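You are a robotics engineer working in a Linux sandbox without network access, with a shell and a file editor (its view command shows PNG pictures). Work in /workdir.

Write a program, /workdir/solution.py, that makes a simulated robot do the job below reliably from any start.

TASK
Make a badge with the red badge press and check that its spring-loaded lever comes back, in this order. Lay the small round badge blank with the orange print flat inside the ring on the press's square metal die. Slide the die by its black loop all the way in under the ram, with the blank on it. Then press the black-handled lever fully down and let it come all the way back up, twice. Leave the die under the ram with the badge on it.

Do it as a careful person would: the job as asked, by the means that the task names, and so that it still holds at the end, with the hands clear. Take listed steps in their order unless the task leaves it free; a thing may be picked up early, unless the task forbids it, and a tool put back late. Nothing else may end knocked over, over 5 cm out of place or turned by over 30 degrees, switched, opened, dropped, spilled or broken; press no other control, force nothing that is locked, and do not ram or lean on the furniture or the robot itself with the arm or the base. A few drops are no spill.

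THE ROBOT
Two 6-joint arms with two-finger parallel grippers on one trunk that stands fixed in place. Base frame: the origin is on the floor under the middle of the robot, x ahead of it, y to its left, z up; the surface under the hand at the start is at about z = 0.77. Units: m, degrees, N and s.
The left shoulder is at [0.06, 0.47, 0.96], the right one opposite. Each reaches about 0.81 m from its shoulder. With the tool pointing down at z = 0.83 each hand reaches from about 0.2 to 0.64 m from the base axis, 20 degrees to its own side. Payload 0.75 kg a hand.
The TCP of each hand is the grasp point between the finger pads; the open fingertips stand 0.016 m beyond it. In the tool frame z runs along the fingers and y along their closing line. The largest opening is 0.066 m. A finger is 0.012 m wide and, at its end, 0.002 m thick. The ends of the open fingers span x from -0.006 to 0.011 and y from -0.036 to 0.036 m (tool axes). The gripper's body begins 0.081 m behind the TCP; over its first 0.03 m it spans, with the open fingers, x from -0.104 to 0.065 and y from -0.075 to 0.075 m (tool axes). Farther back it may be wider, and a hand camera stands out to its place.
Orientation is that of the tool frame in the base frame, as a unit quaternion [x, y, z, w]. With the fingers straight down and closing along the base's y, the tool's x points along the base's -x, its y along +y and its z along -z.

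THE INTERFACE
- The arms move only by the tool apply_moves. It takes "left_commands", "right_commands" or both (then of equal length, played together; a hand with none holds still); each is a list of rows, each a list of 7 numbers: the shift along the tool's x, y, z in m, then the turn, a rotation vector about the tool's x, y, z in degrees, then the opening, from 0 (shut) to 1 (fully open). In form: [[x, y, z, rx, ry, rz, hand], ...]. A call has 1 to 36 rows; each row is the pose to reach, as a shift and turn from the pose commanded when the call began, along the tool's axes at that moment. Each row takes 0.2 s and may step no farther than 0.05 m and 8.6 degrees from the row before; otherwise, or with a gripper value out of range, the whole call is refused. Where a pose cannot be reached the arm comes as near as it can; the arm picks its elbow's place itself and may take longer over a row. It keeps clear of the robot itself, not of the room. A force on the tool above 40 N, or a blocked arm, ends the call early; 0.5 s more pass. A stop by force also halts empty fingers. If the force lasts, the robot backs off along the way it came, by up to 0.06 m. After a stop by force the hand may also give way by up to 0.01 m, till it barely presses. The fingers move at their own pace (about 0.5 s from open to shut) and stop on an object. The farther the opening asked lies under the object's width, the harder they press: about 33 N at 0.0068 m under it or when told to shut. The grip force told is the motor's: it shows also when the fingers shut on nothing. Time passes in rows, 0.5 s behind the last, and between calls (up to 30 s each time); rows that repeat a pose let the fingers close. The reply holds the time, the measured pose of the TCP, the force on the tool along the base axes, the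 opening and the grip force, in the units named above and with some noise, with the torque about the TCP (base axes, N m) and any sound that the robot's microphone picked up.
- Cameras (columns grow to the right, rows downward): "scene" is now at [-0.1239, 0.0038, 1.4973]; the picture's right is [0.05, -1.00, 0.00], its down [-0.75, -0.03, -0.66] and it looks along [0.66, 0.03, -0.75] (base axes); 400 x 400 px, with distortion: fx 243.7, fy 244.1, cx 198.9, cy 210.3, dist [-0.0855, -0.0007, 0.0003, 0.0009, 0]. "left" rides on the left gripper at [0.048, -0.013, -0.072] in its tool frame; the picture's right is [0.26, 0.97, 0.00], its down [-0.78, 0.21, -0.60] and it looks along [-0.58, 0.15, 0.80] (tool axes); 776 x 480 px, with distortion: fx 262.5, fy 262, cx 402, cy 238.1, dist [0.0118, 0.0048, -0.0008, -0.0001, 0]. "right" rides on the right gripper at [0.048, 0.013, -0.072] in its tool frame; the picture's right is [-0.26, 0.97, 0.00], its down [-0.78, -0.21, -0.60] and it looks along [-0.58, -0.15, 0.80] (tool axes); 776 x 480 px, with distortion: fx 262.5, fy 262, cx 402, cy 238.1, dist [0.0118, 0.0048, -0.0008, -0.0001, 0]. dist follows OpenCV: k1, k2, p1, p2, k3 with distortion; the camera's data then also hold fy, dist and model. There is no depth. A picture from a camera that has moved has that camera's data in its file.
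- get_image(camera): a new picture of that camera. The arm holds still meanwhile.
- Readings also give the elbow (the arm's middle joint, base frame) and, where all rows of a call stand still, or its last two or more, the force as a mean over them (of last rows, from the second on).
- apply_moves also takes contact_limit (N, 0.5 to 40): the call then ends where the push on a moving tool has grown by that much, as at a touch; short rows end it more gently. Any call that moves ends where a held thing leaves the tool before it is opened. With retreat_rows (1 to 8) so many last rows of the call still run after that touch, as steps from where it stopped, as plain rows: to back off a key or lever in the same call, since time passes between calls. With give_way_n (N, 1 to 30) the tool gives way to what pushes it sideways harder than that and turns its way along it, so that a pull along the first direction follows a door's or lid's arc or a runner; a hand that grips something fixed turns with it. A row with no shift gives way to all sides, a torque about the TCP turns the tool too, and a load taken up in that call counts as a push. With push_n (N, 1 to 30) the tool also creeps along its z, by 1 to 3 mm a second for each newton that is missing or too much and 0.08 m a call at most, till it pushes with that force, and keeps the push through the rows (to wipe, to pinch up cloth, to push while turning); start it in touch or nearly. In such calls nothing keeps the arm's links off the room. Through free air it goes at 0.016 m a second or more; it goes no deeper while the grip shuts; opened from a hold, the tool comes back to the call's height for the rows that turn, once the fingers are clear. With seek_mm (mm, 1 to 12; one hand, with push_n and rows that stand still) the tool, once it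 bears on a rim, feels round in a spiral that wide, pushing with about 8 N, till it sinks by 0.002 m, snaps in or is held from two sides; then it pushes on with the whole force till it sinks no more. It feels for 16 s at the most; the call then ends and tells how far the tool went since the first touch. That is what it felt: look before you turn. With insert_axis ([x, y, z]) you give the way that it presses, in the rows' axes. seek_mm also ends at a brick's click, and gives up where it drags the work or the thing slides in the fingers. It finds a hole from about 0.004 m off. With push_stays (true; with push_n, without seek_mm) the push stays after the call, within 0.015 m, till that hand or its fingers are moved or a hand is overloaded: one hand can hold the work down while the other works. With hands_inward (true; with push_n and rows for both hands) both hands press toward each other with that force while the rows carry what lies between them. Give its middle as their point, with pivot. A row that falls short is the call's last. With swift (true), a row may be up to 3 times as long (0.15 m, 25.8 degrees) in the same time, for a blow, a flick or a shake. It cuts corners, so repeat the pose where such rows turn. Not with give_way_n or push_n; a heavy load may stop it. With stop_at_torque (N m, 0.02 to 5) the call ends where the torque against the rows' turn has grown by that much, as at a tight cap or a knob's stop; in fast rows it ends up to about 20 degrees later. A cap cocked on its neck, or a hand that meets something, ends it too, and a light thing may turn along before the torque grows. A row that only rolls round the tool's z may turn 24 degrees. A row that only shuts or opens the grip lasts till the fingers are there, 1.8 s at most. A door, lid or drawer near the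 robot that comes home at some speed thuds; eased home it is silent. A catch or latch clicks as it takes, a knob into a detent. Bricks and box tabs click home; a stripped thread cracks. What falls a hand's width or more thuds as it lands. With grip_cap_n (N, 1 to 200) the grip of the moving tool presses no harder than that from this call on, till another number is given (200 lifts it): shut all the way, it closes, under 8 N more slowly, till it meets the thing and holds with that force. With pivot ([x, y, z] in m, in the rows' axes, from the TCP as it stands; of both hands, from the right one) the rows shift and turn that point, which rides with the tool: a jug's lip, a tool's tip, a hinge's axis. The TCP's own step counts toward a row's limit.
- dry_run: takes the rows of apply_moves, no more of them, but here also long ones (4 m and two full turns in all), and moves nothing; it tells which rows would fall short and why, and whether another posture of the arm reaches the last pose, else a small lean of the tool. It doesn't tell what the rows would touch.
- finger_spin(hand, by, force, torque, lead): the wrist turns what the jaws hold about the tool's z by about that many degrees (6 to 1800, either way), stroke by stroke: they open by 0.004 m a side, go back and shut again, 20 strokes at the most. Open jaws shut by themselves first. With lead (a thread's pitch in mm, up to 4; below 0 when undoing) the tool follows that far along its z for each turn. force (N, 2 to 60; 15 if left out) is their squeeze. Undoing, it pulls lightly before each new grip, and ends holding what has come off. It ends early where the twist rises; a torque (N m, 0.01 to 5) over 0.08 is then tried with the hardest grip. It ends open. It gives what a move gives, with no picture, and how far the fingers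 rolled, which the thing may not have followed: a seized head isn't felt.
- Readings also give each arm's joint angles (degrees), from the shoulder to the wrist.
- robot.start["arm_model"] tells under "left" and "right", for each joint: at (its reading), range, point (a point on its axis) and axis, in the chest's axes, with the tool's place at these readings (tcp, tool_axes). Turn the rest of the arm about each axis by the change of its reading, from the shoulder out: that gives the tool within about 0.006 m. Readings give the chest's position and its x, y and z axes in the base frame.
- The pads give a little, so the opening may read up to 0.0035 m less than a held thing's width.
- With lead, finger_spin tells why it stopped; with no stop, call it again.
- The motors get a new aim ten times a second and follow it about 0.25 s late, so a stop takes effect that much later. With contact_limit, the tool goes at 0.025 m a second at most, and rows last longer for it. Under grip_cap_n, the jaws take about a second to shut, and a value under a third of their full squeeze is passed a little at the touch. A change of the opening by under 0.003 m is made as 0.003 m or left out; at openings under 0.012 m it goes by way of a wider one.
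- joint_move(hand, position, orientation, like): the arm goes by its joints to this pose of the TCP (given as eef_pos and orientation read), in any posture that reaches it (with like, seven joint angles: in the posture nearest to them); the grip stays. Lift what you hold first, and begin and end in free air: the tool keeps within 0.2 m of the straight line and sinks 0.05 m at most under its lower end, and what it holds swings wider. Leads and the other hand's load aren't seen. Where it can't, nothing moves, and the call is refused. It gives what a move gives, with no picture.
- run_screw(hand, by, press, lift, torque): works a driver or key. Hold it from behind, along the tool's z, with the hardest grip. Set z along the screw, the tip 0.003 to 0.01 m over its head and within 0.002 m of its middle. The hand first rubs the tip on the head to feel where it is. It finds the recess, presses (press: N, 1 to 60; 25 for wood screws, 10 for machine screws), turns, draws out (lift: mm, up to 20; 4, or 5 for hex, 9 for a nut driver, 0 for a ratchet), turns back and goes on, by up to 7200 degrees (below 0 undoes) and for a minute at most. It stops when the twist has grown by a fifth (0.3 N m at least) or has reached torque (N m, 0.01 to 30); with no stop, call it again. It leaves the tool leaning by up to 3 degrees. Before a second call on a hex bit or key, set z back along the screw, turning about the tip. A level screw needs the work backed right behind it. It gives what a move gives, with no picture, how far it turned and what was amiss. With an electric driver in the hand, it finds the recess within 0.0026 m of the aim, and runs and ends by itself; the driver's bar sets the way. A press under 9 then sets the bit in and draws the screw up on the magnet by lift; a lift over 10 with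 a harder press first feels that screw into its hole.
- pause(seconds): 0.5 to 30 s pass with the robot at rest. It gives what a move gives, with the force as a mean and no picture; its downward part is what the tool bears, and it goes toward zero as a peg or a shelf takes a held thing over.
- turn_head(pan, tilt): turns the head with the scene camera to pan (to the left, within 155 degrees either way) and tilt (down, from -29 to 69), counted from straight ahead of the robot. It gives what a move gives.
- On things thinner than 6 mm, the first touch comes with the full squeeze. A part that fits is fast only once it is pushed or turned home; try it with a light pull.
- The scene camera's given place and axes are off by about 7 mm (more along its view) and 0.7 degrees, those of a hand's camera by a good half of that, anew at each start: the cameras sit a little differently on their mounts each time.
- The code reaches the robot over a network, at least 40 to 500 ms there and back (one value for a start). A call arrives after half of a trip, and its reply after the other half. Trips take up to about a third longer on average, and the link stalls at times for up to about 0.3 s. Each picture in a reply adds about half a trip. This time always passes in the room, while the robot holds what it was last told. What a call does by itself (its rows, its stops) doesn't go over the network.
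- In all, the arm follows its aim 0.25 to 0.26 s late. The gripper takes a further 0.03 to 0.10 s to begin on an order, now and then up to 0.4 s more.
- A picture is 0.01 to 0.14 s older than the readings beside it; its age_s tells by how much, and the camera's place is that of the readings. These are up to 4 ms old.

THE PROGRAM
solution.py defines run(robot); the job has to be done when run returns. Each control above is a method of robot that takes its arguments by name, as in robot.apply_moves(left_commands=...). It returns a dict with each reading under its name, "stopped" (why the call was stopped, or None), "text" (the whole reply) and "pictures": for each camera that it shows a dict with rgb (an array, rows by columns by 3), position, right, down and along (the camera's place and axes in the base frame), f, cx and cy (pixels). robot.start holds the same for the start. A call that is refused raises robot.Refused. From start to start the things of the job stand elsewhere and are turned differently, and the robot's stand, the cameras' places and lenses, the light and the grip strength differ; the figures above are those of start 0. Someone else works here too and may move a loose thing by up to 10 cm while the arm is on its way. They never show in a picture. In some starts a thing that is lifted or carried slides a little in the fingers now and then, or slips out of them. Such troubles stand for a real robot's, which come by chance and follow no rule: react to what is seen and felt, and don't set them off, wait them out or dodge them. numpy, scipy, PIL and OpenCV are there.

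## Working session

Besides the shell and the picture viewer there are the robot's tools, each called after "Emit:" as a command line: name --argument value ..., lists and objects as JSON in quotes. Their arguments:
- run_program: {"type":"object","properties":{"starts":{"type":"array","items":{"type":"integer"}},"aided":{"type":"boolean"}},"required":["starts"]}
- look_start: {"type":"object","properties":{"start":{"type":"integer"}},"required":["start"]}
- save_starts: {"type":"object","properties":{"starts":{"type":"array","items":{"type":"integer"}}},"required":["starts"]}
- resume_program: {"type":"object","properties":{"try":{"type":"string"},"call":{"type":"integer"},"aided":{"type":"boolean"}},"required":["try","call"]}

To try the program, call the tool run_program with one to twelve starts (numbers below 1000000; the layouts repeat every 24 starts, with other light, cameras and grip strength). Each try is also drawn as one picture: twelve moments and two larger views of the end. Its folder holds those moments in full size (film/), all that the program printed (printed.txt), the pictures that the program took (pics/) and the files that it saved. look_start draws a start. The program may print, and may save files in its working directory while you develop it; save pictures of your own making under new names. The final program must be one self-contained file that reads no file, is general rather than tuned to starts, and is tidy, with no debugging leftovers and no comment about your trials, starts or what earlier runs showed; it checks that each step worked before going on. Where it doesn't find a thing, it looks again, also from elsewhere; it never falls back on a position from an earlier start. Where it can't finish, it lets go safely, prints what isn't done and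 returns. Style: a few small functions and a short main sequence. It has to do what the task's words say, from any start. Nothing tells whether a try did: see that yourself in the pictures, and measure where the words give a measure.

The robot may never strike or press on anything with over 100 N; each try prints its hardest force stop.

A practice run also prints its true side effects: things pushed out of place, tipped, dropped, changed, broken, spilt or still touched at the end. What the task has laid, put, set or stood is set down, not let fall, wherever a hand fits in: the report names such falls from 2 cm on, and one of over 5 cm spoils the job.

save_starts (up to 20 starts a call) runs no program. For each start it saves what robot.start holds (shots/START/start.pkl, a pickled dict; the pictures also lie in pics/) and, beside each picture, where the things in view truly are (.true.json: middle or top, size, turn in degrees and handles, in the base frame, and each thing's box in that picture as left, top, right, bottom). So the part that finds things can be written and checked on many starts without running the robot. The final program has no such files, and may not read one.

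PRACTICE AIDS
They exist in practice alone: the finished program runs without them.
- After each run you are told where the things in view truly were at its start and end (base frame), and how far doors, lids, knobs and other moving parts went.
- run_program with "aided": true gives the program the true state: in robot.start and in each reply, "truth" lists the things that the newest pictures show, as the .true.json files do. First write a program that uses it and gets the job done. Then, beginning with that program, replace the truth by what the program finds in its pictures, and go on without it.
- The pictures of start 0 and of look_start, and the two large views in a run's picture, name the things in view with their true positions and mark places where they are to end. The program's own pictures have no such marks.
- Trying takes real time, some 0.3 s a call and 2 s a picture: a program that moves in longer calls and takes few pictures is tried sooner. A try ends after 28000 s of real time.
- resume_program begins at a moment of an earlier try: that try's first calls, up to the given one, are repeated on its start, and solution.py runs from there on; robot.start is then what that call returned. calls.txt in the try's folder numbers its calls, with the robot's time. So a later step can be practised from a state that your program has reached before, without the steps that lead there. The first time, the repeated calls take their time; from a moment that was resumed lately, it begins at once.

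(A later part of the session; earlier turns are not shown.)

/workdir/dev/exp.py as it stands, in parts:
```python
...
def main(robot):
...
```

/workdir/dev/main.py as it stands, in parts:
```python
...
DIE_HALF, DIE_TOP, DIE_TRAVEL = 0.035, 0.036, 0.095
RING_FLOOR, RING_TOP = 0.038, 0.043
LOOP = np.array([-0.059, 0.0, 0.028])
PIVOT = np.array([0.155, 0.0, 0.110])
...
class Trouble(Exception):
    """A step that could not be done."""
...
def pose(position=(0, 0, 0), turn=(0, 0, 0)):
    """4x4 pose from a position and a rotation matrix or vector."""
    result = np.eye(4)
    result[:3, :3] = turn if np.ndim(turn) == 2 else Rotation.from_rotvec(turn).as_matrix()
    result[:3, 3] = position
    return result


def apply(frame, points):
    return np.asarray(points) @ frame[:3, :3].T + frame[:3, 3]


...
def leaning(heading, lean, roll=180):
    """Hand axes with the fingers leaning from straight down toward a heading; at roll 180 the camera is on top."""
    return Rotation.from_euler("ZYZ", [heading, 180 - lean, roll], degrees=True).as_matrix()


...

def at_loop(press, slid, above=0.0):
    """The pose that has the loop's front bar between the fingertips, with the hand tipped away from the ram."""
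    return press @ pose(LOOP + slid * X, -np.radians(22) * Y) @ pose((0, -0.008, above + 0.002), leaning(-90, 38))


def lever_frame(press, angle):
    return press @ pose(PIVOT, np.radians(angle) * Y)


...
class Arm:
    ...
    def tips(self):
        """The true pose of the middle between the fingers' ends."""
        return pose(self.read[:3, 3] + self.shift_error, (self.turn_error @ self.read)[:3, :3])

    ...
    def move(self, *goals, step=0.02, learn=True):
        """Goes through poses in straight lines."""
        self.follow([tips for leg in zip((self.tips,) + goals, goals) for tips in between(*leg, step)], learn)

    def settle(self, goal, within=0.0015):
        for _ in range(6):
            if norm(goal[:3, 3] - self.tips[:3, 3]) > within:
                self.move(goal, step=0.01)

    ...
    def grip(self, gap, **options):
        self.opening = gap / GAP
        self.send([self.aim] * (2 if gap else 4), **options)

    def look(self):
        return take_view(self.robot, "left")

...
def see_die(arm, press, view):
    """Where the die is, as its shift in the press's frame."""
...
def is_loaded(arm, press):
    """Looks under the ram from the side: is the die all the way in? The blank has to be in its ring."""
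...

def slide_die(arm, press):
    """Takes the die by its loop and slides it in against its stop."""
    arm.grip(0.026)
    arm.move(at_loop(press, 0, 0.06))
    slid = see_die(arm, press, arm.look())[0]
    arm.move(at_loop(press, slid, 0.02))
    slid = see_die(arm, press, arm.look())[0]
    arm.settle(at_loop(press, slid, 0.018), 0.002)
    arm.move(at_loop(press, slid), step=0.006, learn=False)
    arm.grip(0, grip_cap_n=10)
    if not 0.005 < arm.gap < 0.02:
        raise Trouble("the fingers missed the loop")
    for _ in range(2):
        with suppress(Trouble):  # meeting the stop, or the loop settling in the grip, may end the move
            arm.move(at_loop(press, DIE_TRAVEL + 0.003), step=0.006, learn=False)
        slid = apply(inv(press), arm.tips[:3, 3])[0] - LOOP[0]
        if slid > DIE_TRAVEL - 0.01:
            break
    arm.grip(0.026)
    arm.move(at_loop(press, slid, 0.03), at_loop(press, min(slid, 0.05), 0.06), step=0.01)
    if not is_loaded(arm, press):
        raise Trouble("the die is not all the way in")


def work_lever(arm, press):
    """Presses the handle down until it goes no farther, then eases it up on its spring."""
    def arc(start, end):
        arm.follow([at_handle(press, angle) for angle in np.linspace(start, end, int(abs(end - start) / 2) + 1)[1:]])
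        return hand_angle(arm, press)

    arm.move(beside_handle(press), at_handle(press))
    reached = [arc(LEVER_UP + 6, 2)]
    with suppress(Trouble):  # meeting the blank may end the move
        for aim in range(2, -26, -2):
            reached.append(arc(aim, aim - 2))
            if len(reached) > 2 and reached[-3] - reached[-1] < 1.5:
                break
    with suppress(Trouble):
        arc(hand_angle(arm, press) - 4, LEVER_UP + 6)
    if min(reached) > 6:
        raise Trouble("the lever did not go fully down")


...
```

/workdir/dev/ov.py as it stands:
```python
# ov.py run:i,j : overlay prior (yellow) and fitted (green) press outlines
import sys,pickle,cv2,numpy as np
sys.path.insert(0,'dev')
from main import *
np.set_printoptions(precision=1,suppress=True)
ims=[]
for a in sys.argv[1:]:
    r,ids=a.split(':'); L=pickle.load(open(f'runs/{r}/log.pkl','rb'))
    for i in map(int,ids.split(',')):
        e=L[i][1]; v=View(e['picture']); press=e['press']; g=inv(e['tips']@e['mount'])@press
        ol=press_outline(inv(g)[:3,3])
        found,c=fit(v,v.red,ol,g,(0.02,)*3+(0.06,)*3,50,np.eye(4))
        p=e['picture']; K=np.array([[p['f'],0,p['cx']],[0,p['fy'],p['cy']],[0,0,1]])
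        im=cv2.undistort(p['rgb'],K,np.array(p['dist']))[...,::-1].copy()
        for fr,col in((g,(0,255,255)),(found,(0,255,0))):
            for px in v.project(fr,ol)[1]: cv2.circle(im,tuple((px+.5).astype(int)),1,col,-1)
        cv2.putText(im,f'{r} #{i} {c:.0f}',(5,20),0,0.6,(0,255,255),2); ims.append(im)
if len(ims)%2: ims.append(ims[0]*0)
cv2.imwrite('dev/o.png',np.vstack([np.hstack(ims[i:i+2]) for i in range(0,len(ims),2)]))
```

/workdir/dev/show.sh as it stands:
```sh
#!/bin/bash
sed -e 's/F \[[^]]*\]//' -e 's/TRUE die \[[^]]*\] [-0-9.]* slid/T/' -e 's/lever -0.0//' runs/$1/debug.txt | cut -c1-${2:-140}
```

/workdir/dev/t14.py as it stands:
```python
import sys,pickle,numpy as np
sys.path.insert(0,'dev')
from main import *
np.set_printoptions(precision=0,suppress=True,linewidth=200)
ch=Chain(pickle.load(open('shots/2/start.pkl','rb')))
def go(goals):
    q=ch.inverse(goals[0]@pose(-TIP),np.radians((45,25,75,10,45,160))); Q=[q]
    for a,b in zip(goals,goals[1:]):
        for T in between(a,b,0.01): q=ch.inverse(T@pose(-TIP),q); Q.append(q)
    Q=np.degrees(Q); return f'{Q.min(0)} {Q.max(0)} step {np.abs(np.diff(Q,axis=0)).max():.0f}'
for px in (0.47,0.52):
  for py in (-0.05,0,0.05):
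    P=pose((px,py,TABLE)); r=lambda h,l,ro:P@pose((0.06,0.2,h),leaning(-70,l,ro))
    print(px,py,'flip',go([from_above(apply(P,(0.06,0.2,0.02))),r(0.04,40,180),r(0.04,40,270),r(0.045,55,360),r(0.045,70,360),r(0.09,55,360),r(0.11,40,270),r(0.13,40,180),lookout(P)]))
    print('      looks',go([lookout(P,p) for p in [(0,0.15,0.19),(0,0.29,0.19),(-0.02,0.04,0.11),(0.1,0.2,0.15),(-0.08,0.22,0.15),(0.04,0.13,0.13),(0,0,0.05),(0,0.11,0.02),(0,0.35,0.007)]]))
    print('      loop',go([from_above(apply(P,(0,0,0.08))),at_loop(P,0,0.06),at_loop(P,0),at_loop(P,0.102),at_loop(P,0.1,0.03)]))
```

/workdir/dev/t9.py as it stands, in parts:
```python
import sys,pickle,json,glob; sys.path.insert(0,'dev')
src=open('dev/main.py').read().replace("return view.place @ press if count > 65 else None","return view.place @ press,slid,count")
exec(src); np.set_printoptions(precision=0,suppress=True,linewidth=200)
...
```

```bash
cd /workdir && for s in 4 6; do awk '/== slide_die/{f=1} f' runs/015_start$s/debug.txt | sed -e 's/lever -0.0//' | cut -c1-175 | head -32; echo; done
```

```text
== slide_die
   t 55 tips [-1.   2.3 75.3] gap 25.5 F [ 12. -11.  -6.] TRUE die [470.  50.] 0.0 slid 0.0  blank [-2.  1. 41.] tilt 0 
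   t 60 tips [-81.4  -7.   85.1] gap 25.5 F [ 13. -12.  -7.] TRUE die [470.  50.] 0.0 slid 0.0  blank [-2.  1. 41.] tilt 0 
 look #9 left
  sight [86, 86, 86, 86, 86, 86, 86] True jump [-0.7 -0.8  0.6] tips [-82.1  -7.8  85.8] turn [ 0.9 -1.1 -2.3]
  see_die [86, 86, 86, 86, 86, 86, 86, 21] [1.1 0.1 0.1]
   t 63 tips [-64.4  -9.6  50.4] gap 25.5 F [-6.  6.  7.] TRUE die [470.  50.] 0.0 slid 0.0  blank [-2.  1. 41.] tilt 0 
 look #10 left
  sight [72, 71, 72, 72, 72, 72, 71] True jump [ 0.4 -0.4  0.6] tips [-63.9 -10.   51. ] turn [ 0.4 -0.7 -1.9]
  see_die [72, 71, 72, 72, 72, 72, 71, 24] [ 1.1 -0.1  0.3]
   t 65 tips [-64.1  -7.9  46.9] gap 25.5 F [ 2. -1.  3.] TRUE die [470.  50.] 0.0 slid 0.0  blank [-2.  1. 41.] tilt 0 
   t 67 tips [-59.6  -7.3  29.1] gap 25.7 F [-10.   9.  10.] TRUE die [470.  50.] 0.0 slid 0.0  blank [-2.  1. 42.] tilt 0 
   t 69 tips [-62.7  -9.8  27.3] gap 17.2 F [-13.  10.  10.] TRUE die [470.  50.] 0.0 slid -0.0  blank [-1.  1. 42.] tilt 0 
   t 77 tips [ 21.5 -19.8  27.2] gap 17.7 F [-25.  12.  12.] TRUE die [554.  43.] 2.0 slid -0.0  blank [-2.  0. 42.] tilt 0 
   t 78 tips [ 22.4 -20.3  27.3] gap 17.7 F [-13.   3.   8.] TRUE die [555.  43.] 2.0 slid -0.0  blank [-2.  0. 42.] tilt 0 
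   t 80 tips [ 26.8 -16.5  26.6] gap 27.0 F [-14.   4.   7.] TRUE die [555.  43.] 2.0 slid 0.0  blank [-2.  0. 41.] tilt 0 
   t 84 tips [-33.5  -7.9  84.6] gap 25.5 F [ 15. -11.  -9.] TRUE die [555.  43.] 2.0 slid 0.0  blank [-2.  0. 41.] tilt 0 
== is_loaded
   t 89 tips [47.8 69.  98.3] gap 25.5 F [-17.   9.   1.] TRUE die [555.  43.] 2.0 slid 0.0  blank [-2.  0. 41.] tilt 0 
 look #11 left
  sight [33, 29, 33, 30, 35, 27, 30] False jump [0. 0. 0.] tips [47.8 69.  98.3] turn [ 0.4 -0.7 -1.9]
slide_die: the die was not seen
== let_go
   t 91 tips [48.4 69.  99.2] gap 43.7 F [-7.  3.  2.] TRUE die [555.  43.] 2.0 slid 0.0  blank [-2.  0. 41.] tilt 0 
   t 98 tips [  0.1 150.9 193. ] gap 43.7 F [17. -8. -1.] TRUE die [555.  43.] 2.0 slid 0.0  blank [-2.  0. 41.] tilt 0 
 look #12 left
  sight [38, 43, 42, 42, 47, 41, 46] False jump [0. 0. 0.] tips [  0.1 150.9 193. ] turn [ 0.4 -0.7 -1.9]
== get_ready
 look #13 scene
  spot_press [166] (array([565.2,  35.7, 770. ]), array([-0. , -0. ,  1.7]))
   t 100 tips [ -4.9 150.8 182.1] gap 43.7 F [-16.   6.  -3.] TRUE die [555.  43.] 2.0 slid 0.0  blank [-2.  0. 41.] tilt 0 
   t 102 tips [ -3.7 150.1 182.6] gap 65.5 F [-6.  2.  3.] TRUE die [555.  43.] 2.0 slid 0.0  blank [-2.  0. 41.] tilt 0 

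== slide_die
   t 47 tips [-3.   0.3 71.7] gap 26.0 F [ 17. -14.  -6.] TRUE die [520.   0.] 0.0 slid 0.0  blank [-1.  0. 41.] tilt 0 
   t 52 tips [-82.6  -6.9  82. ] gap 26.0 F [ 16. -14.  -6.] TRUE die [520.   0.] 0.0 slid 0.0  blank [-1.  0. 41.] tilt 0 
 look #9 left
  sight [81, 81, 80, 81, 81, 81, 80] True jump [ 0.4 -0.2  0.3] tips [-82.2  -7.1  82.4] turn [-0.9 -0.   0.4]
  see_die [81, 81, 80, 81, 81, 81, 80, 20] [ 0.7 -0.   0.1]
   t 55 tips [-64.9  -6.8  49.5] gap 26.0 F [-11.  11.   7.] TRUE die [520.   0.] 0.0 slid 0.0  blank [-1.  0. 41.] tilt 0 
 look #10 left
  sight [70, 70, 70, 70, 71, 70, 71] True jump [ 0.5  0.2 -0.3] tips [-64.4  -6.6  49.2] turn [-0.9 -0.   0.5]
  see_die [70, 70, 70, 70, 71, 70, 71, 22] [ 0.9 -0.1  0.3]
   t 56 tips [-64.6  -7.7  46.8] gap 26.0 F [ 4. -2.  5.] TRUE die [520.   0.] 0.0 slid 0.0  blank [-1.  0. 41.] tilt 0 
   t 57 tips [-60.2  -7.8  29.4] gap 26.0 F [-13.   9.   7.] TRUE die [520.   0.] 0.0 slid 0.0  blank [-1.  0. 41.] tilt 0 
   t 60 tips [-63.4  -9.6  27.5] gap 16.8 F [-13.  10.   6.] TRUE die [520.   0.] 0.0 slid -0.0  blank [-1.  0. 42.] tilt 0 
   t 66 tips [ 33.5 -11.3  28.3] gap 10.7 F [-1.  1. -0.] TRUE die [614.  -8.] 2.0 slid 13.0  blank [10.  0. 42.] tilt 0 stopped in row 24 (left hand): the held thing left the
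   t 67 tips [ 36.1 -10.5  31.3] gap 25.5 F [-0.  1.  0.] TRUE die [614.  -8.] 2.0 slid 13.0  blank [10.  0. 41.] tilt 0 
   t 71 tips [-29.6 -10.5 100.5] gap 25.6 F [ 18. -15.  -7.] TRUE die [614.  -8.] 2.0 slid 13.0  blank [10.  0. 41.] tilt 0 
== is_loaded
   t 76 tips [ 51.7  68.4 115.6] gap 25.6 F [-24.  12.   0.] TRUE die [614.  -8.] 2.0 slid 13.0  blank [10.  0. 41.] tilt 0 
 look #11 left
  sight [33, 33, 33, 32, 34, 33, 33] False jump [0. 0. 0.] tips [ 51.7  68.4 115.6] turn [-0.9 -0.   0.5]
slide_die: the die was not seen
== let_go
   t 78 tips [ 52.3  68.6 115.1] gap 43.6 F [ 2. -0.  1.] TRUE die [614.  -8.] 2.0 slid 13.0  blank [10.  0. 41.] tilt 0 
   t 85 tips [  0.5 151.3 203.5] gap 43.6 F [ 19. -10.  -1.] TRUE die [614.  -8.] 2.0 slid 13.0  blank [10.  0. 41.] tilt 0 
 look #12 left
  sight [54, 47, 55, 48, 55, 48, 55] False jump [0. 0. 0.] tips [  0.5 151.3 203.5] turn [-0.9 -0.   0.5]
== get_ready
 look #13 scene
  spot_press [159] (array([605.5,  -4.8, 770. ]), array([0., 0., 2.]))
   t 87 tips [ -4.3 150.9 180.8] gap 43.6 F [-20.  10.  -3.] TRUE die [614.  -8.] 2.0 slid 13.0  blank [10.  0. 41.] tilt 0 
   t 89 tips [ -3.7 151.5 180.7] gap 65.7 F [-3.  3. -1.] TRUE die [614.  -8.] 2.0 slid 13.0  blank [10.  0. 41.] tilt 0 
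   t 90 tips [ -2.7 149.9 185.3] gap 65.7 F [ 6. -3. -7.] TRUE die [614.  -8.] 2.0 slid 13.0  blank [10.  0. 41.] tilt 0 
```

```bash
cd /workdir && for s in 5 14; do awk '/== slide_die/{f=1} f' runs/015_start$s/debug.txt | sed -e 's/lever -0.0//' | cut -c1-175 | head -24; echo; done; dev/show.sh 015_start12 | head -40
```

```text
== slide_die
   t 53 tips [ 1.4  4.2 74. ] gap 25.9 F [ 12. -10.  -8.] TRUE die [470.  50.] 0.0 slid 0.0  blank [-1.  1. 41.] tilt 0 
   t 59 tips [-81.1  -7.5  85.8] gap 25.9 F [ 12. -10.  -9.] TRUE die [470.  50.] 0.0 slid 0.0  blank [-1.  1. 41.] tilt 0 
 look #9 left
  sight [95, 95, 95, 95, 95, 95, 96] True jump [-3.7 -4.3  2.6] tips [-84.8 -11.8  88.4] turn [ 3.6 -4.3 -8.1]
  see_die [95, 95, 95, 95, 95, 95, 96, 22] [ 0.8  0.5 -0.1]
   t 63 tips [-67.2  -8.7  49. ] gap 25.9 F [-10.   8.   8.] TRUE die [470.  50.] 0.0 slid 0.0  blank [-1.  1. 41.] tilt 0 
 look #10 left
  sight [78, 78, 78, 78, 78, 79, 78] True jump [ 0.  -1.1  1. ] tips [-67.2  -9.8  50. ] turn [ 2.6 -4.1 -8.5]
  see_die [78, 78, 78, 78, 78, 79, 78, 27] [ 1.1 -0.1 -0. ]
   t 64 tips [-65.1  -8.7  47.2] gap 25.9 F [-8. 10.  6.] TRUE die [470.  50.] 0.0 slid 0.0  blank [-1.  1. 41.] tilt 0 
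   t 66 tips [-59.9  -6.4  29.1] gap 25.9 F [-8.  7.  8.] TRUE die [470.  50.] 0.0 slid 0.0  blank [-1.  1. 41.] tilt 0 
   t 69 tips [-59.6  -8.6  28.9] gap 9.9 F [1. 1. 0.] TRUE die [471.  50.] 0.0 slid 0.8  blank [-0.2  1.  42. ] tilt 0 stopped in row 4 (left hand): the held thing left the to
slide_die: the arm was stopped (stopped in row 4 (left hand): the held thing left the tool; the commanded pose is now the measured one)
== let_go
   t 70 tips [-57.3  -8.3  31.3] gap 27.9 F [ 0. -0.  1.] TRUE die [471.  50.] 0.0 slid 0.8  blank [-0.2  1.  41. ] tilt 0 
   t 78 tips [-36.3 100.  156.6] gap 27.9 F [ 0. -2. -8.] TRUE die [471.  50.] 0.0 slid 0.8  blank [-0.2  1.  41. ] tilt 0 
   t 81 tips [ -1.4 148.6 201.5] gap 27.9 F [ 0. -1. -9.] TRUE die [471.  50.] 0.0 slid 0.8  blank [-0.2  1.  41. ] tilt 0 
 look #11 left
  sight [100, 101, 100, 100, 100, 101, 100] True jump [ 6.4 11.1 -4.7] tips [  5.1 159.7 196.8] turn [ 5.4 -2.9 -6.5]
== slide_die
   t 83 tips [  5.7 159.7 198. ] gap 24.8 F [ 2. -3. -6.] TRUE die [471.  50.] 0.0 slid 0.8  blank [-0.2  1.  41. ] tilt 0 
   t 91 tips [-70.1  11.9 110.5] gap 24.8 F [-7.  8.  5.] TRUE die [471.  50.] 0.0 slid 0.8  blank [-0.2  1.  41. ] tilt 0 
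   t 93 tips [-80.8  -8.7  95.8] gap 24.8 F [-7. 10.  5.] TRUE die [471.  50.] 0.0 slid 0.8  blank [-0.2  1.  41. ] tilt 0 

== slide_die
   t 71 tips [ 0.1  0.8 79.8] gap 26.2 F [ 11. -13.  -7.] TRUE die [470.   0.] 0.0 slid 0.0  blank [ 1.  1. 41.] tilt 0 
   t 75 tips [-80.5  -6.3  85.2] gap 26.2 F [ 11. -14.  -6.] TRUE die [470.   0.] 0.0 slid 0.0  blank [ 1.  1. 41.] tilt 0 
 look #12 left
  sight [92, 92, 92, 93, 92, 92, 92] True jump [ 1.7 -0.4 -1.2] tips [-78.8  -6.7  84.1] turn [-2.8  4.6  5.8]
  see_die [92, 92, 92, 93, 92, 92, 92, 23] [ 1.   0.2 -0. ]
   t 79 tips [-64.7  -8.6  50.4] gap 26.2 F [-8.  8.  8.] TRUE die [470.   0.] 0.0 slid 0.0  blank [ 1.  1. 41.] tilt 0 
 look #13 left
  sight [84, 84, 84, 84, 84, 84, 84] True jump [ 2.  -0.5  1.4] tips [-62.6  -9.1  51.8] turn [-3.6  4.5  5.9]
  see_die [84, 84, 84, 84, 84, 84, 84, 25] [ 1.  -0.   0.2]
   t 80 tips [-63.7  -8.3  47.6] gap 26.2 F [1. 1. 3.] TRUE die [470.   0.] 0.0 slid 0.0  blank [ 1.  1. 41.] tilt 0 
   t 81 tips [-65.4  -8.   46.3] gap 26.2 F [ 3. -2.  4.] TRUE die [470.   0.] 0.0 slid 0.0  blank [ 1.  1. 41.] tilt 0 
   t 83 tips [-57.2  -8.5  31.6] gap 26.2 F [-10.  11.  12.] TRUE die [470.   0.] 0.0 slid 0.0  blank [ 1.  1. 41.] tilt 0 
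   t 86 tips [-55.9  -8.7  29.5] gap 9.9 F [-8.  7.  7.] TRUE die [475.   0.] 0.0 slid 5.2  blank [ 6.2  1.  42. ] tilt 0 
   t 90 tips [33.7 -9.6 27.8] gap 9.9 F [-18.  12.   7.] TRUE die [563.   0.] 0.0 slid 93.2  blank [94.2  1.  42. ] tilt 0 
   t 91 tips [38.8 -8.  29.9] gap 25.8 F [-10.   9.   6.] TRUE die [564.   0.] 0.0 slid 93.5  blank [93.5  1.  41. ] tilt 0 
   t 96 tips [-33.4  -6.5  85.6] gap 25.8 F [ 14. -13.  -7.] TRUE die [564.   0.] 0.0 slid 93.5  blank [93.5  1.  41. ] tilt 0 
== is_loaded
   t 100 tips [49.9 73.5 98.3] gap 25.8 F [-16.  11.   1.] TRUE die [564.   0.] 0.0 slid 93.5  blank [93.5  1.  41. ] tilt 0 
 look #14 left
  sight [73, 71, 73, 73, 73, 73, 72] True jump [-8.6 -1.3  5.9] tips [ 41.3  72.3 104.3] turn [-4.4  3.3  5.2]
  see_die [73, 71, 73, 73, 73, 73, 72, 30] [92.4  0.3  1.4]
  see_disc [34, 34] (array([93.1,  1.4, 51.1]), True)
  ring_offset [73, 71, 73, 73, 73, 73, 72, 30, 34, 34] [0.7 1.1 4.7]

   t 0 tips [ 265.7  109.7 1148.7] gap 66.1  T 0.0  blank [ 96. 191.   4.] tilt 0 
== get_ready
 look #0 scene
  spot_press [191] (array([462.3,   7.2, 770. ]), array([0., 0., 0.]))
   t 4 tips [ -1.6 149.6 170.3] gap 66.1  T 0.0  blank [ 96. 191.   4.] tilt 0 
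   t 5 tips [ -1.6 150.  170.4] gap 66.1  T 0.0  blank [ 96. 191.   4.] tilt 0 
   t 6 tips [ -0.7 150.1 191.1] gap 66.1  T 0.0  blank [ 96. 191.   4.] tilt 0 
 look #1 left
  calibrate [66, 66, 66] [ 42.8 -13.1 -89.4]
  sight [99, 99, 99, 99, 99, 99, 99] True jump [-6.1 11.1  7.7] tips [ -6.8 161.2 198.7] turn [-1.6 -0.4  0.8]
== find_blank
   t 9 tips [ -7.1 161.2 199. ] gap 66.1  T 0.0  blank [ 96. 191.   4.] tilt 0 
   t 11 tips [ -2.8 150.2 189.4] gap 66.1  T 0.0  blank [ 96. 191.   4.] tilt 0 
 look #2 left
  sight [96, 96, 96, 96, 96, 96, 96] True jump [-1.2 -0.2 -1.3] tips [ -4.  150.1 188.1] turn [-1.8 -0.4  0.8]
  see_disc [] (None, False)
  see_disc [] (None, False)
  look_for_blank [96, 96, 96, 96, 96, 96, 96] (None, False)
   t 16 tips [  0.3 289.  190.9] gap 66.1  T 0.0  blank [ 96. 191.   4.] tilt 0 
 look #3 left
  sight [70, 70, 70, 70, 70, 70, 70] True jump [-0.7  1.5  1.9] tips [ -0.4 290.5 192.7] turn [-1.  -0.7  1. ]
  see_disc [32, 33, 33] (array([ 99.2, 188.7,   3.5]), True)
  look_for_blank [70, 70, 70, 70, 70, 70, 70, 32, 33, 33] (array([ 99.2, 188.7,   3.5]), True)
   t 25 tips [100.9 185.7  73.4] gap 66.1  T 0.0  blank [ 96. 191.   4.] tilt 0 
 look #4 left
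  sight [38, 36, 39, 36, 40, 36, 38] False jump [0. 0. 0.] tips [100.9 185.7  73.4] turn [-1.  -0.7  1. ]
  see_disc [34, 35, 37] (array([ 93.5, 192. ,   8.3]), True)
  look_for_blank [38, 36, 39, 36, 40, 36, 38, 34, 35, 37] (array([ 93.5, 192. ,   8.3]), True)
== pick_up
   t 28 tips [101.7 185.   73.7] gap 56.0  T 0.0  blank [ 96. 191.   4.] tilt 0 
   t 31 tips [ 98.5 190.5  26.1] gap 56.0  T 0.0  blank [ 75. 283.   4.] tilt 0 
   t 32 tips [ 96.6 190.8  23.9] gap 56.0  T 0.0  blank [ 75. 283.   4.] tilt 0 
   t 34 tips [ 95.6 190.2  23.7] gap 56.0  T 0.0  blank [ 75. 283.   4.] tilt 0 
   t 35 tips [ 94.4 188.4  23.6] gap 56.0  T 0.0  blank [ 75. 283.   4.] tilt 0 
   t 36 tips [ 95.7 189.5  24.5] gap 56.0  T 0.0  blank [ 75. 283.   4.] tilt 0 
 look #5 left
  sight [0, 0, 0, 0, 0, 0, 0] False jump [0. 0. 0.] tips [ 95.7 189.5  24.5] turn [-1.  -0.7  1. ]
  see_disc [] (None, False)
  see_disc [] (None, False)
  look_for_blank [0, 0, 0, 0, 0, 0, 0] (None, False)
```

```bash
cd /workdir && python3 - <<'EOF'
s=open('dev/main.py').read()
def rep(a,b,n=1):
    global s
    assert s.count(a)==n,(s.count(a),a)
    s=s.replace(a,b)
rep("LOOP = np.array([-0.059, 0.0, 0.028])","LOOP, LOOP_THICKNESS = np.array([-0.06, 0.0, 0.028]), 0.01")
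i=s.index('def at_loop('); j=s.index('def lever_frame(')
s=s[:i]+'''def at_loop(press, slid, above=0.0):
    """The pose that has the loop's front bar between the fingertips. The hand tips back as it nears the ram."""
    tipped = -np.radians(22) * slid / DIE_TRAVEL
    return press @ pose(LOOP + slid * X, tipped * Y) @ pose((0, -0.008, above + 0.003), leaning(-90, 38))


'''+s[j:]
i=s.index('def slide_die('); j=s.index('def work_lever(')
s=s[:i]+'''def take_loop(arm, press):
    """Grips the loop, and tells how far in the die is."""
    arm.grip(0.026)
    arm.move(at_loop(press, 0, 0.06))
    slid = see_die(arm, press, arm.look())[0]
    arm.move(at_loop(press, slid, 0.02))
    slid = see_die(arm, press, arm.look())[0]
    arm.settle(at_loop(press, slid, 0.016), 0.002)
    arm.move(at_loop(press, slid), step=0.006, learn=False)
    arm.grip(0, grip_cap_n=10)
    if abs(arm.gap - LOOP_THICKNESS) > 0.003:
        raise Trouble("the fingers do not hold the loop")
    return slid


def slide_die(arm, press):
    """Slides the die by its loop: a short way, to see that it moves and not the press, then against its stop."""
    slid = take_loop(arm, press)
    if slid < DIE_TRAVEL - 0.03:
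        arm.move(at_loop(press, slid + 0.02), step=0.006, learn=False)
        if see_die(arm, press, arm.look())[0] < slid + 0.008:
            raise Trouble("the die did not follow the hand")
    with suppress(Trouble):  # meeting the stop may end the move
        arm.move(at_loop(press, DIE_TRAVEL + 0.006), step=0.006, learn=False)
    slid = apply(inv(press), arm.tips[:3, 3])[0] - LOOP[0]
    arm.grip(0.026)
    arm.move(at_loop(press, slid, 0.03), at_loop(press, min(slid, 0.03), 0.06), step=0.01)
    if not is_loaded(arm, press):
        raise Trouble("the die is not all the way in")


'''+s[j:]
open('dev/main.py','w').write(s)
EOF
cat dev/main.py dev/dbg.py > solution.py; python3 dev/t14.py | grep loop
```

```text
      loop [ 46.  43.  61.  23.  25. 105.] [ 48.  55.  71.  41.  44. 146.] step 5
      loop [42. 36. 75. 29. 21. 87.] [ 45.  48.  83.  48.  42. 139.] step 7
      loop [37. 30. 86. 36. 20. 68.] [ 41.  43.  94.  59.  41. 131.] step 7
      loop [ 42.  50.  41.  19.  35. 108.] [ 45.  64.  56.  37.  52. 151.] step 6
      loop [38. 42. 60. 24. 29. 93.] [ 42.  55.  72.  43.  49. 145.] step 7
      loop [34. 36. 72. 29. 24. 78.] [ 38.  49.  84.  48.  47. 139.] step 9
```

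Emit:
run_program --starts '[4,6,5,14]' --aided true

```text
start 4: the program ran to its end; ended at 217 s after 89 calls; force stops 0; side effects: none; picture: runs/016_start4/film.png
truly, at the start (base frame, m): badge blank middle [0.585, 0.172, 0.774], turned 147.0 degrees; badge die top [0.47, 0.05, 0.806], turned -90.0 degrees; badge die middle [0.464, 0.05, 0.798], slid to 0.0 (shut 0.0, open 0.095); badge press lever middle [0.559, 0.05, 0.955], turned to -0.0 degrees (shut 0.0, open 60.0)
truly, at the end (base frame, m): badge blank middle [0.563, 0.05, 0.811], turned 116.0 degrees; badge die top [0.563, 0.051, 0.806], turned -90.0 degrees; badge die middle [0.557, 0.051, 0.798], slid to 0.0939 (shut 0.0, open 0.095); badge press lever middle [0.558, 0.051, 0.955], turned to -0.0 degrees (shut 0.0, open 60.0); badge press middle [0.524, 0.051, 0.832], turned -90.0 degrees
truly, parts that move: badge die slides from 0 (shut) to 95 (open) mm: 0 at the start, 0 to 95 on the way, 93.9 at the end; badge press lever turns from 0 (shut) to 60 (open) degrees: -0 at the start, -0 to 56.1 on the way, -0 at the end
lay_blank: the blank is no longer where it was
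Done: the badge is on the die under the ram, and the lever came back up twice.

start 6: the program ran to its end; ended at 245 s after 118 calls; force stops 0; side effects: none; picture: runs/016_start6/film.png
truly, at the start (base frame, m): badge blank middle [0.604, 0.241, 0.774], turned 3.0 degrees; badge die top [0.52, 0.0, 0.806], turned -90.0 degrees; badge die middle [0.514, 0.0, 0.798], slid to 0.0 (shut 0.0, open 0.095); badge press lever middle [0.609, 0.0, 0.955], turned to -0.0 degrees (shut 0.0, open 60.0); taper candle middle [0.683, -0.405, 1.103], turned 90.0 degrees
truly, at the end (base frame, m): badge blank middle [0.606, 0.006, 0.811], turned -37.0 degrees; badge die top [0.607, 0.006, 0.806], turned -94.0 degrees; badge die middle [0.601, 0.006, 0.798], slid to 0.0941 (shut 0.0, open 0.095); badge press lever middle [0.601, 0.006, 0.955], turned to -0.0 degrees (shut 0.0, open 60.0); badge press middle [0.568, 0.009, 0.832], turned -94.0 degrees; taper candle middle [0.683, -0.405, 1.103], turned 90.0 degrees
truly, parts that move: badge die slides from 0 (shut) to 95 (open) mm: 0 at the start, 0 to 95 on the way, 94.1 at the end; badge press lever turns from 0 (shut) to 60 (open) degrees: -0 at the start, -0 to 56.1 on the way, -0 at the end
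lay_blank: the blank is no longer where it was
slide_die: the die was not seen
Done: the badge is on the die under the ram, and the lever came back up twice.

start 5: the program ran to its end; ended at 181 s after 81 calls; force stops 0; side effects: none; picture: runs/016_start5/film.png
truly, at the start (base frame, m): badge blank middle [0.581, 0.231, 0.774], turned 12.0 degrees; badge die top [0.47, 0.05, 0.806], turned -90.0 degrees; badge die middle [0.464, 0.05, 0.798], slid to 0.0 (shut 0.0, open 0.095); badge press lever middle [0.559, 0.05, 0.955], turned to -0.0 degrees (shut 0.0, open 60.0); taper candle middle [0.633, -0.355, 1.103], turned 90.0 degrees; taper candle middle [0.73, -0.34, 1.148], turned 90.0 degrees
truly, at the end (base frame, m): badge blank middle [0.567, 0.049, 0.811], turned -9.0 degrees; badge die top [0.566, 0.048, 0.806], turned -90.0 degrees; badge die middle [0.56, 0.048, 0.798], slid to 0.0942 (shut 0.0, open 0.095); badge press lever middle [0.561, 0.048, 0.955], turned to -0.0 degrees (shut 0.0, open 60.0); badge press middle [0.527, 0.048, 0.832], turned -90.0 degrees; taper candle middle [0.633, -0.355, 1.103], turned 90.0 degrees; taper candle middle [0.73, -0.34, 1.148], turned 90.0 degrees
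truly, parts that move: badge die slides from 0 (shut) to 95 (open) mm: 0 at the start, 0 to 95 on the way, 94.2 at the end; badge press lever turns from 0 (shut) to 60 (open) degrees: -0 at the start, -0 to 56.2 on the way, -0 at the end
Done: the badge is on the die under the ram, and the lever came back up twice.

start 14: the program ran to its end; ended at 206 s after 97 calls; force stops 0; side effects: none; picture: runs/016_start14/film.png
truly, at the start (base frame, m): badge blank middle [0.541, 0.24, 0.774], turned -112.0 degrees; badge die top [0.47, 0.0, 0.806], turned -90.0 degrees; badge die middle [0.464, 0.0, 0.798], slid to 0.0 (shut 0.0, open 0.095); badge press lever middle [0.559, 0.0, 0.955], turned to -0.0 degrees (shut 0.0, open 60.0)
truly, at the end (base frame, m): badge blank middle [0.562, 0.004, 0.811], turned -138.0 degrees; badge die top [0.563, 0.002, 0.806], turned -91.0 degrees; badge die middle [0.557, 0.002, 0.798], slid to 0.0943 (shut 0.0, open 0.095); badge press lever middle [0.557, 0.002, 0.955], turned to -0.0 degrees (shut 0.0, open 60.0); badge press middle [0.523, 0.003, 0.832], turned -91.0 degrees
truly, parts that move: badge die slides from 0 (shut) to 95 (open) mm: 0 at the start, 0 to 95 on the way, 94.3 at the end; badge press lever turns from 0 (shut) to 60 (open) degrees: -0 at the start, -0 to 55.9 on the way, -0 at the end
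Done: the badge is on the die under the ram, and the lever came back up twice.
```

```bash
cd /workdir && for s in 4 6 5 14; do awk '/== slide_die/{f=1} /see_lever/{f=0} f' runs/016_start$s/debug.txt | sed -e 's/lever -0.0//' -e 's/blank.*tilt [0-9]*//' | grep -v "look #\|ring_off\|see_disc" | cut -c1-150 | sed -n '7,22p'; echo; done; for s in 4 6; do dev/show.sh 016_start$s | grep -B12 "no longer" | cut -c1-130; done
```

```text
  sight [39, 39, 39, 39, 39, 39, 39] True jump [ 0.1 -0.8 -0.4] tips [-58.9  -6.3  49.3] turn [-0.3 -1.3 -1.8]
  see_die [39, 39, 39, 39, 39, 39, 39, 26] [ 0.6 -0.1  0.4]
   t 94 tips [-58.9  -6.9  46.2] gap 26.5 F [ 4. -2.  7.] TRUE die [470.  50.] 0.0 slid 0.0   
   t 96 tips [-58.5  -8.3  31.7] gap 26.5 F [-11.  11.   6.] TRUE die [470.  50.] 0.0 slid 0.0   
   t 99 tips [-57.1 -10.5  32.1] gap 9.9 F [-7.  7.  7.] TRUE die [474.  50.] 0.0 slid 4.0   
   t 100 tips [-41.  -10.3  32.2] gap 9.9 F [-13.   9.   6.] TRUE die [490.  50.] 0.0 slid 20.1   
  sight [38, 38, 38, 38, 38, 38, 28] True jump [-0.2  0.1  1. ] tips [-41.2 -10.2  33.2] turn [-0.5 -1.1 -1.8]
  see_die [38, 38, 38, 38, 38, 38, 28, 28] [21.4  0.4  0.6]
   t 104 tips [ 34.7 -10.8  30.8] gap 10.4 F [-23.  16.  12.] TRUE die [565.  50.] 0.0 slid 95.0   
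   t 106 tips [41.1 -9.4 32.6] gap 26.3 F [-10.   8.   7.] TRUE die [565.  50.] 0.0 slid 95.0   
   t 110 tips [-38.8  -7.6  87.1] gap 26.3 F [ 16. -15.  -6.] TRUE die [565.  50.] 0.0 slid 95.0   
== is_loaded
   t 114 tips [49.5 70.6 98.2] gap 26.3 F [-17.   9.   0.] TRUE die [565.  50.] 0.0 slid 95.0   
  sight [61, 63, 62, 64, 61, 62, 62] True jump [-2.6  0.6  1.3] tips [46.9 71.2 99.5] turn [ 0.4 -1.2 -1.6]
  see_die [61, 63, 62, 64, 61, 62, 62, 18] [94.   0.7  1.1]
   t 116 tips [ 47.5  71.4 100.1] gap 66.0 F [-4.  1. -1.] TRUE die [565.  50.] 0.0 slid 95.0   

  sight [41, 41, 41, 41, 41, 41, 41] True jump [ 0.4 -0.3 -0.2] tips [-58.6  -9.1  52.4] turn [-1.9 -0.4  0.4]
  see_die [41, 41, 41, 41, 41, 41, 41, 20] [0.7 0.  0.2]
   t 91 tips [-59.   -7.1  47.7] gap 26.0 F [-2.  2.  5.] TRUE die [520.   0.] 0.0 slid 0.0   
   t 92 tips [-58.9  -6.7  30.6] gap 26.0 F [ 0. -0.  5.] TRUE die [520.   0.] 0.0 slid 0.0   
   t 94 tips [-58.1  -6.8  30. ] gap 10.0 F [-0.  0.  5.] TRUE die [524.   0.] 0.0 slid 3.9   
   t 96 tips [-40.9  -7.3  30.2] gap 10.1 F [-18.  15.   6.] TRUE die [541.   0.] 0.0 slid 20.6   
  sight [30, 30, 30, 30, 31, 31, 30] False jump [0. 0. 0.] tips [-40.9  -7.3  30.2] turn [-1.9 -0.4  0.4]
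slide_die: the die was not seen
== let_go
   t 98 tips [-40.1  -7.2  29.8] gap 27.9 F [10. -8. -0.] TRUE die [542.   0.] 0.0 slid 21.9   
   t 106 tips [ -0.5 150.  192.9] gap 27.9 F [ 17. -11.   0.] TRUE die [542.   0.] 0.0 slid 21.9   
  sight [78, 78, 78, 78, 78, 78, 78] True jump [-3.1  4.7 -2. ] tips [ -3.6 154.7 190.9] turn [-1.5 -0.3  0. ]
== slide_die
   t 107 tips [ -4.1 156.4 189.8] gap 25.0 F [ 2. -1. -7.] TRUE die [542.   0.] 0.0 slid 21.9   
   t 114 tips [-60.8  -6.3  88.8] gap 25.0 F [-18.  16.   1.] TRUE die [542.   0.] 0.0 slid 21.9   
  sight [60, 60, 62, 60, 61, 60, 45] True jump [ 2.6 -4.1  2.4] tips [-58.2 -10.4  91.2] turn [-1.8 -0.4  0.3]

  sight [45, 45, 44, 45, 45, 45, 45] True jump [-1.  -0.6  0.4] tips [-59.7  -8.3  52.2] turn [ 3.  -4.1 -7.9]
  see_die [45, 45, 44, 45, 45, 45, 45, 26] [ 0.6 -0.2  0.3]
   t 64 tips [-57.4  -7.6  47.1] gap 25.9 F [-12.   9.   3.] TRUE die [470.  50.] 0.0 slid 0.0   
   t 64 tips [-59.8  -7.1  45.7] gap 25.9 F [ 2. -1.  4.] TRUE die [470.  50.] 0.0 slid 0.0   
   t 66 tips [-60.9  -6.6  28.7] gap 25.9 F [-2.  3.  6.] TRUE die [470.  50.] 0.0 slid 0.0   
   t 68 tips [-59.9  -7.   28.5] gap 10.1 F [1. 2. 6.] TRUE die [472.  50.] 0.0 slid 1.5   
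   t 70 tips [-39.9  -6.1  28.4] gap 10.1 F [-14.  11.   6.] TRUE die [492.  50.] 0.0 slid 21.6   
  sight [41, 41, 41, 42, 41, 36, 41] True jump [ 0.  -0.7  1. ] tips [-39.9  -6.8  29.4] turn [ 2.5 -3.8 -8.2]
  see_die [41, 41, 41, 42, 41, 36, 41, 34] [22.3  0.2  0.6]
   t 73 tips [36.6 -6.3 27.4] gap 10.3 F [-20.  16.  12.] TRUE die [567.  48.] 0.0 slid 95.0   
   t 75 tips [42.3 -6.  30.9] gap 26.3 F [-9.  6.  7.] TRUE die [567.  48.] 0.0 slid 95.0   
   t 79 tips [-37.7  -5.9  87.2] gap 26.3 F [ 15. -11.  -7.] TRUE die [567.  48.] 0.0 slid 95.0   
== is_loaded
   t 83 tips [49.7 70.5 98.5] gap 26.3 F [-17.   8.   1.] TRUE die [567.  48.] 0.0 slid 95.0   
  sight [73, 67, 73, 73, 70, 72, 68] True jump [-0.5  4.1  0.8] tips [49.2 74.6 99.3] turn [ 4.7 -3.4 -7.4]
  see_die [73, 67, 73, 73, 70, 72, 68, 27] [93.9  0.3  1.1]

  sight [46, 46, 45, 45, 46, 46, 46] True jump [ 1.9  0.1 -1.1] tips [-58.2  -7.1  49.8] turn [-4.1  4.1  5.5]
  see_die [46, 46, 45, 45, 46, 46, 46, 26] [0.6 0.  0.3]
   t 86 tips [-60.1  -7.2  45.5] gap 26.2 F [-12.  11.   4.] TRUE die [470.   0.] 0.0 slid 0.0   
   t 87 tips [-55.8  -8.8  33. ] gap 26.2 F [-8.  8.  6.] TRUE die [470.   0.] 0.0 slid 0.0   
   t 90 tips [-56.2  -8.5  30.9] gap 9.9 F [-2.  3.  6.] TRUE die [476.   0.] 0.0 slid 6.1   
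   t 91 tips [-39.6  -9.7  31.7] gap 9.9 F [-14.  13.   6.] TRUE die [493.   0.] 0.0 slid 22.7   
  sight [47, 47, 47, 47, 47, 36, 47] True jump [ 0.9  0.9 -0.1] tips [-38.7  -8.9  31.6] turn [-3.8  4.1  5.6]
  see_die [47, 47, 47, 47, 47, 36, 47, 34] [23.6  0.1  0.8]
   t 95 tips [ 32.7 -14.4  33.4] gap 9.9 F [-21.  14.  11.] TRUE die [565.   0.] 0.0 slid 95.0   
   t 96 tips [ 39.6 -11.4  34.5] gap 25.8 F [-11.   9.   7.] TRUE die [565.   0.] 0.0 slid 95.0   
   t 100 tips [-38.6  -9.   90.6] gap 25.8 F [ 13. -13.  -8.] TRUE die [565.   0.] 0.0 slid 95.0   
== is_loaded
   t 103 tips [ 51.3  69.8 103.4] gap 25.8 F [-3. -0. -9.] TRUE die [565.   0.] 0.0 slid 95.0   
  sight [72, 72, 72, 72, 72, 72, 72] True jump [-5.1  4.4  1.5] tips [ 46.3  74.2 104.9] turn [-4.6  3.4  5.1]
  see_die [72, 72, 72, 72, 72, 72, 72, 30] [94.5  0.5  1.3]
   t 105 tips [ 47.9  74.3 106.4] gap 65.7 F [-0. -0. -8.] TRUE die [565.   0.] 0.0 slid 95.0   

 look #3 left
  sight [50, 50, 50, 50, 50, 41, 50] False jump [0. 0. 0.] tips [125.1 119.3  57.2] turn [-0.1 -0.8 -1.7]
  see_disc [32, 32] (array([120.5, 178.9,   1.4]), True)
  look_for_blank [50, 50, 50, 50, 50, 41, 50, 32, 32] (array([120.5, 178.9,   1.4]), True)
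== pick_up
   t 16 tips [126.7 119.   58.5] gap 55.9  T 0.0  blank [129. 220.   4.] tilt 0 
   t 20 tips [124.  177.9  19.9] gap 55.9  T 0.0  blank [129. 220.   4.] tilt 0 
 look #4 left
  sight [0, 0, 0, 1, 1, 0, 0] False jump [0. 0. 0.] tips [124.  177.9  19.9] turn [-0.1 -0.8 -1.7]
  see_disc [] (None, False)
  see_disc [] (None, False)
  look_for_blank [0, 0, 0, 1, 1, 0, 0] (None, False)
lay_blank: the blank is no longer where it was
  look_for_blank [0, 0, 0, 0, 11, 1, 0, 29, 26, 25] (array([ 80.4, 249.5,   9.2]), True)
== pick_up
   t 20 tips [ 96.9 236.9  61.7] gap 56.0  T 0.0  blank [ 67. 318.   4.] tilt 0 
   t 22 tips [ 84.4 247.1  29.2] gap 56.0  T 0.0  blank [ 67. 318.   4.] tilt 0 
   t 23 tips [ 82.  247.1  25.8] gap 56.0  T 0.0  blank [ 67. 318.   4.] tilt 0 
   t 24 tips [ 82.4 248.5  24.9] gap 56.0  T 0.0  blank [ 67. 318.   4.] tilt 0 
   t 25 tips [ 84.8 248.4  26.8] gap 56.0  T 0.0  blank [ 67. 318.   4.] tilt 0 
 look #5 left
  sight [1, 1, 0, 1, 1, 0, 1] False jump [0. 0. 0.] tips [ 84.8 248.4  26.8] turn [-0.5 -0.6  0.4]
  see_disc [] (None, False)
  see_disc [] (None, False)
  look_for_blank [1, 1, 0, 1, 1, 0, 1] (None, False)
lay_blank: the blank is no longer where it was
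```

```bash
cd /workdir && awk '/== slide_die/{f=1} f' runs/016_start6/debug.txt | grep "look #" | head -8 | tr '\n' ' '; python3 dev/ov.py 016_start6:14,15,16,21
```

```text
 look #15 left  look #16 left  look #17 left  look #18 left  look #19 left  look #20 left  look #21 left  look #22 left 
```

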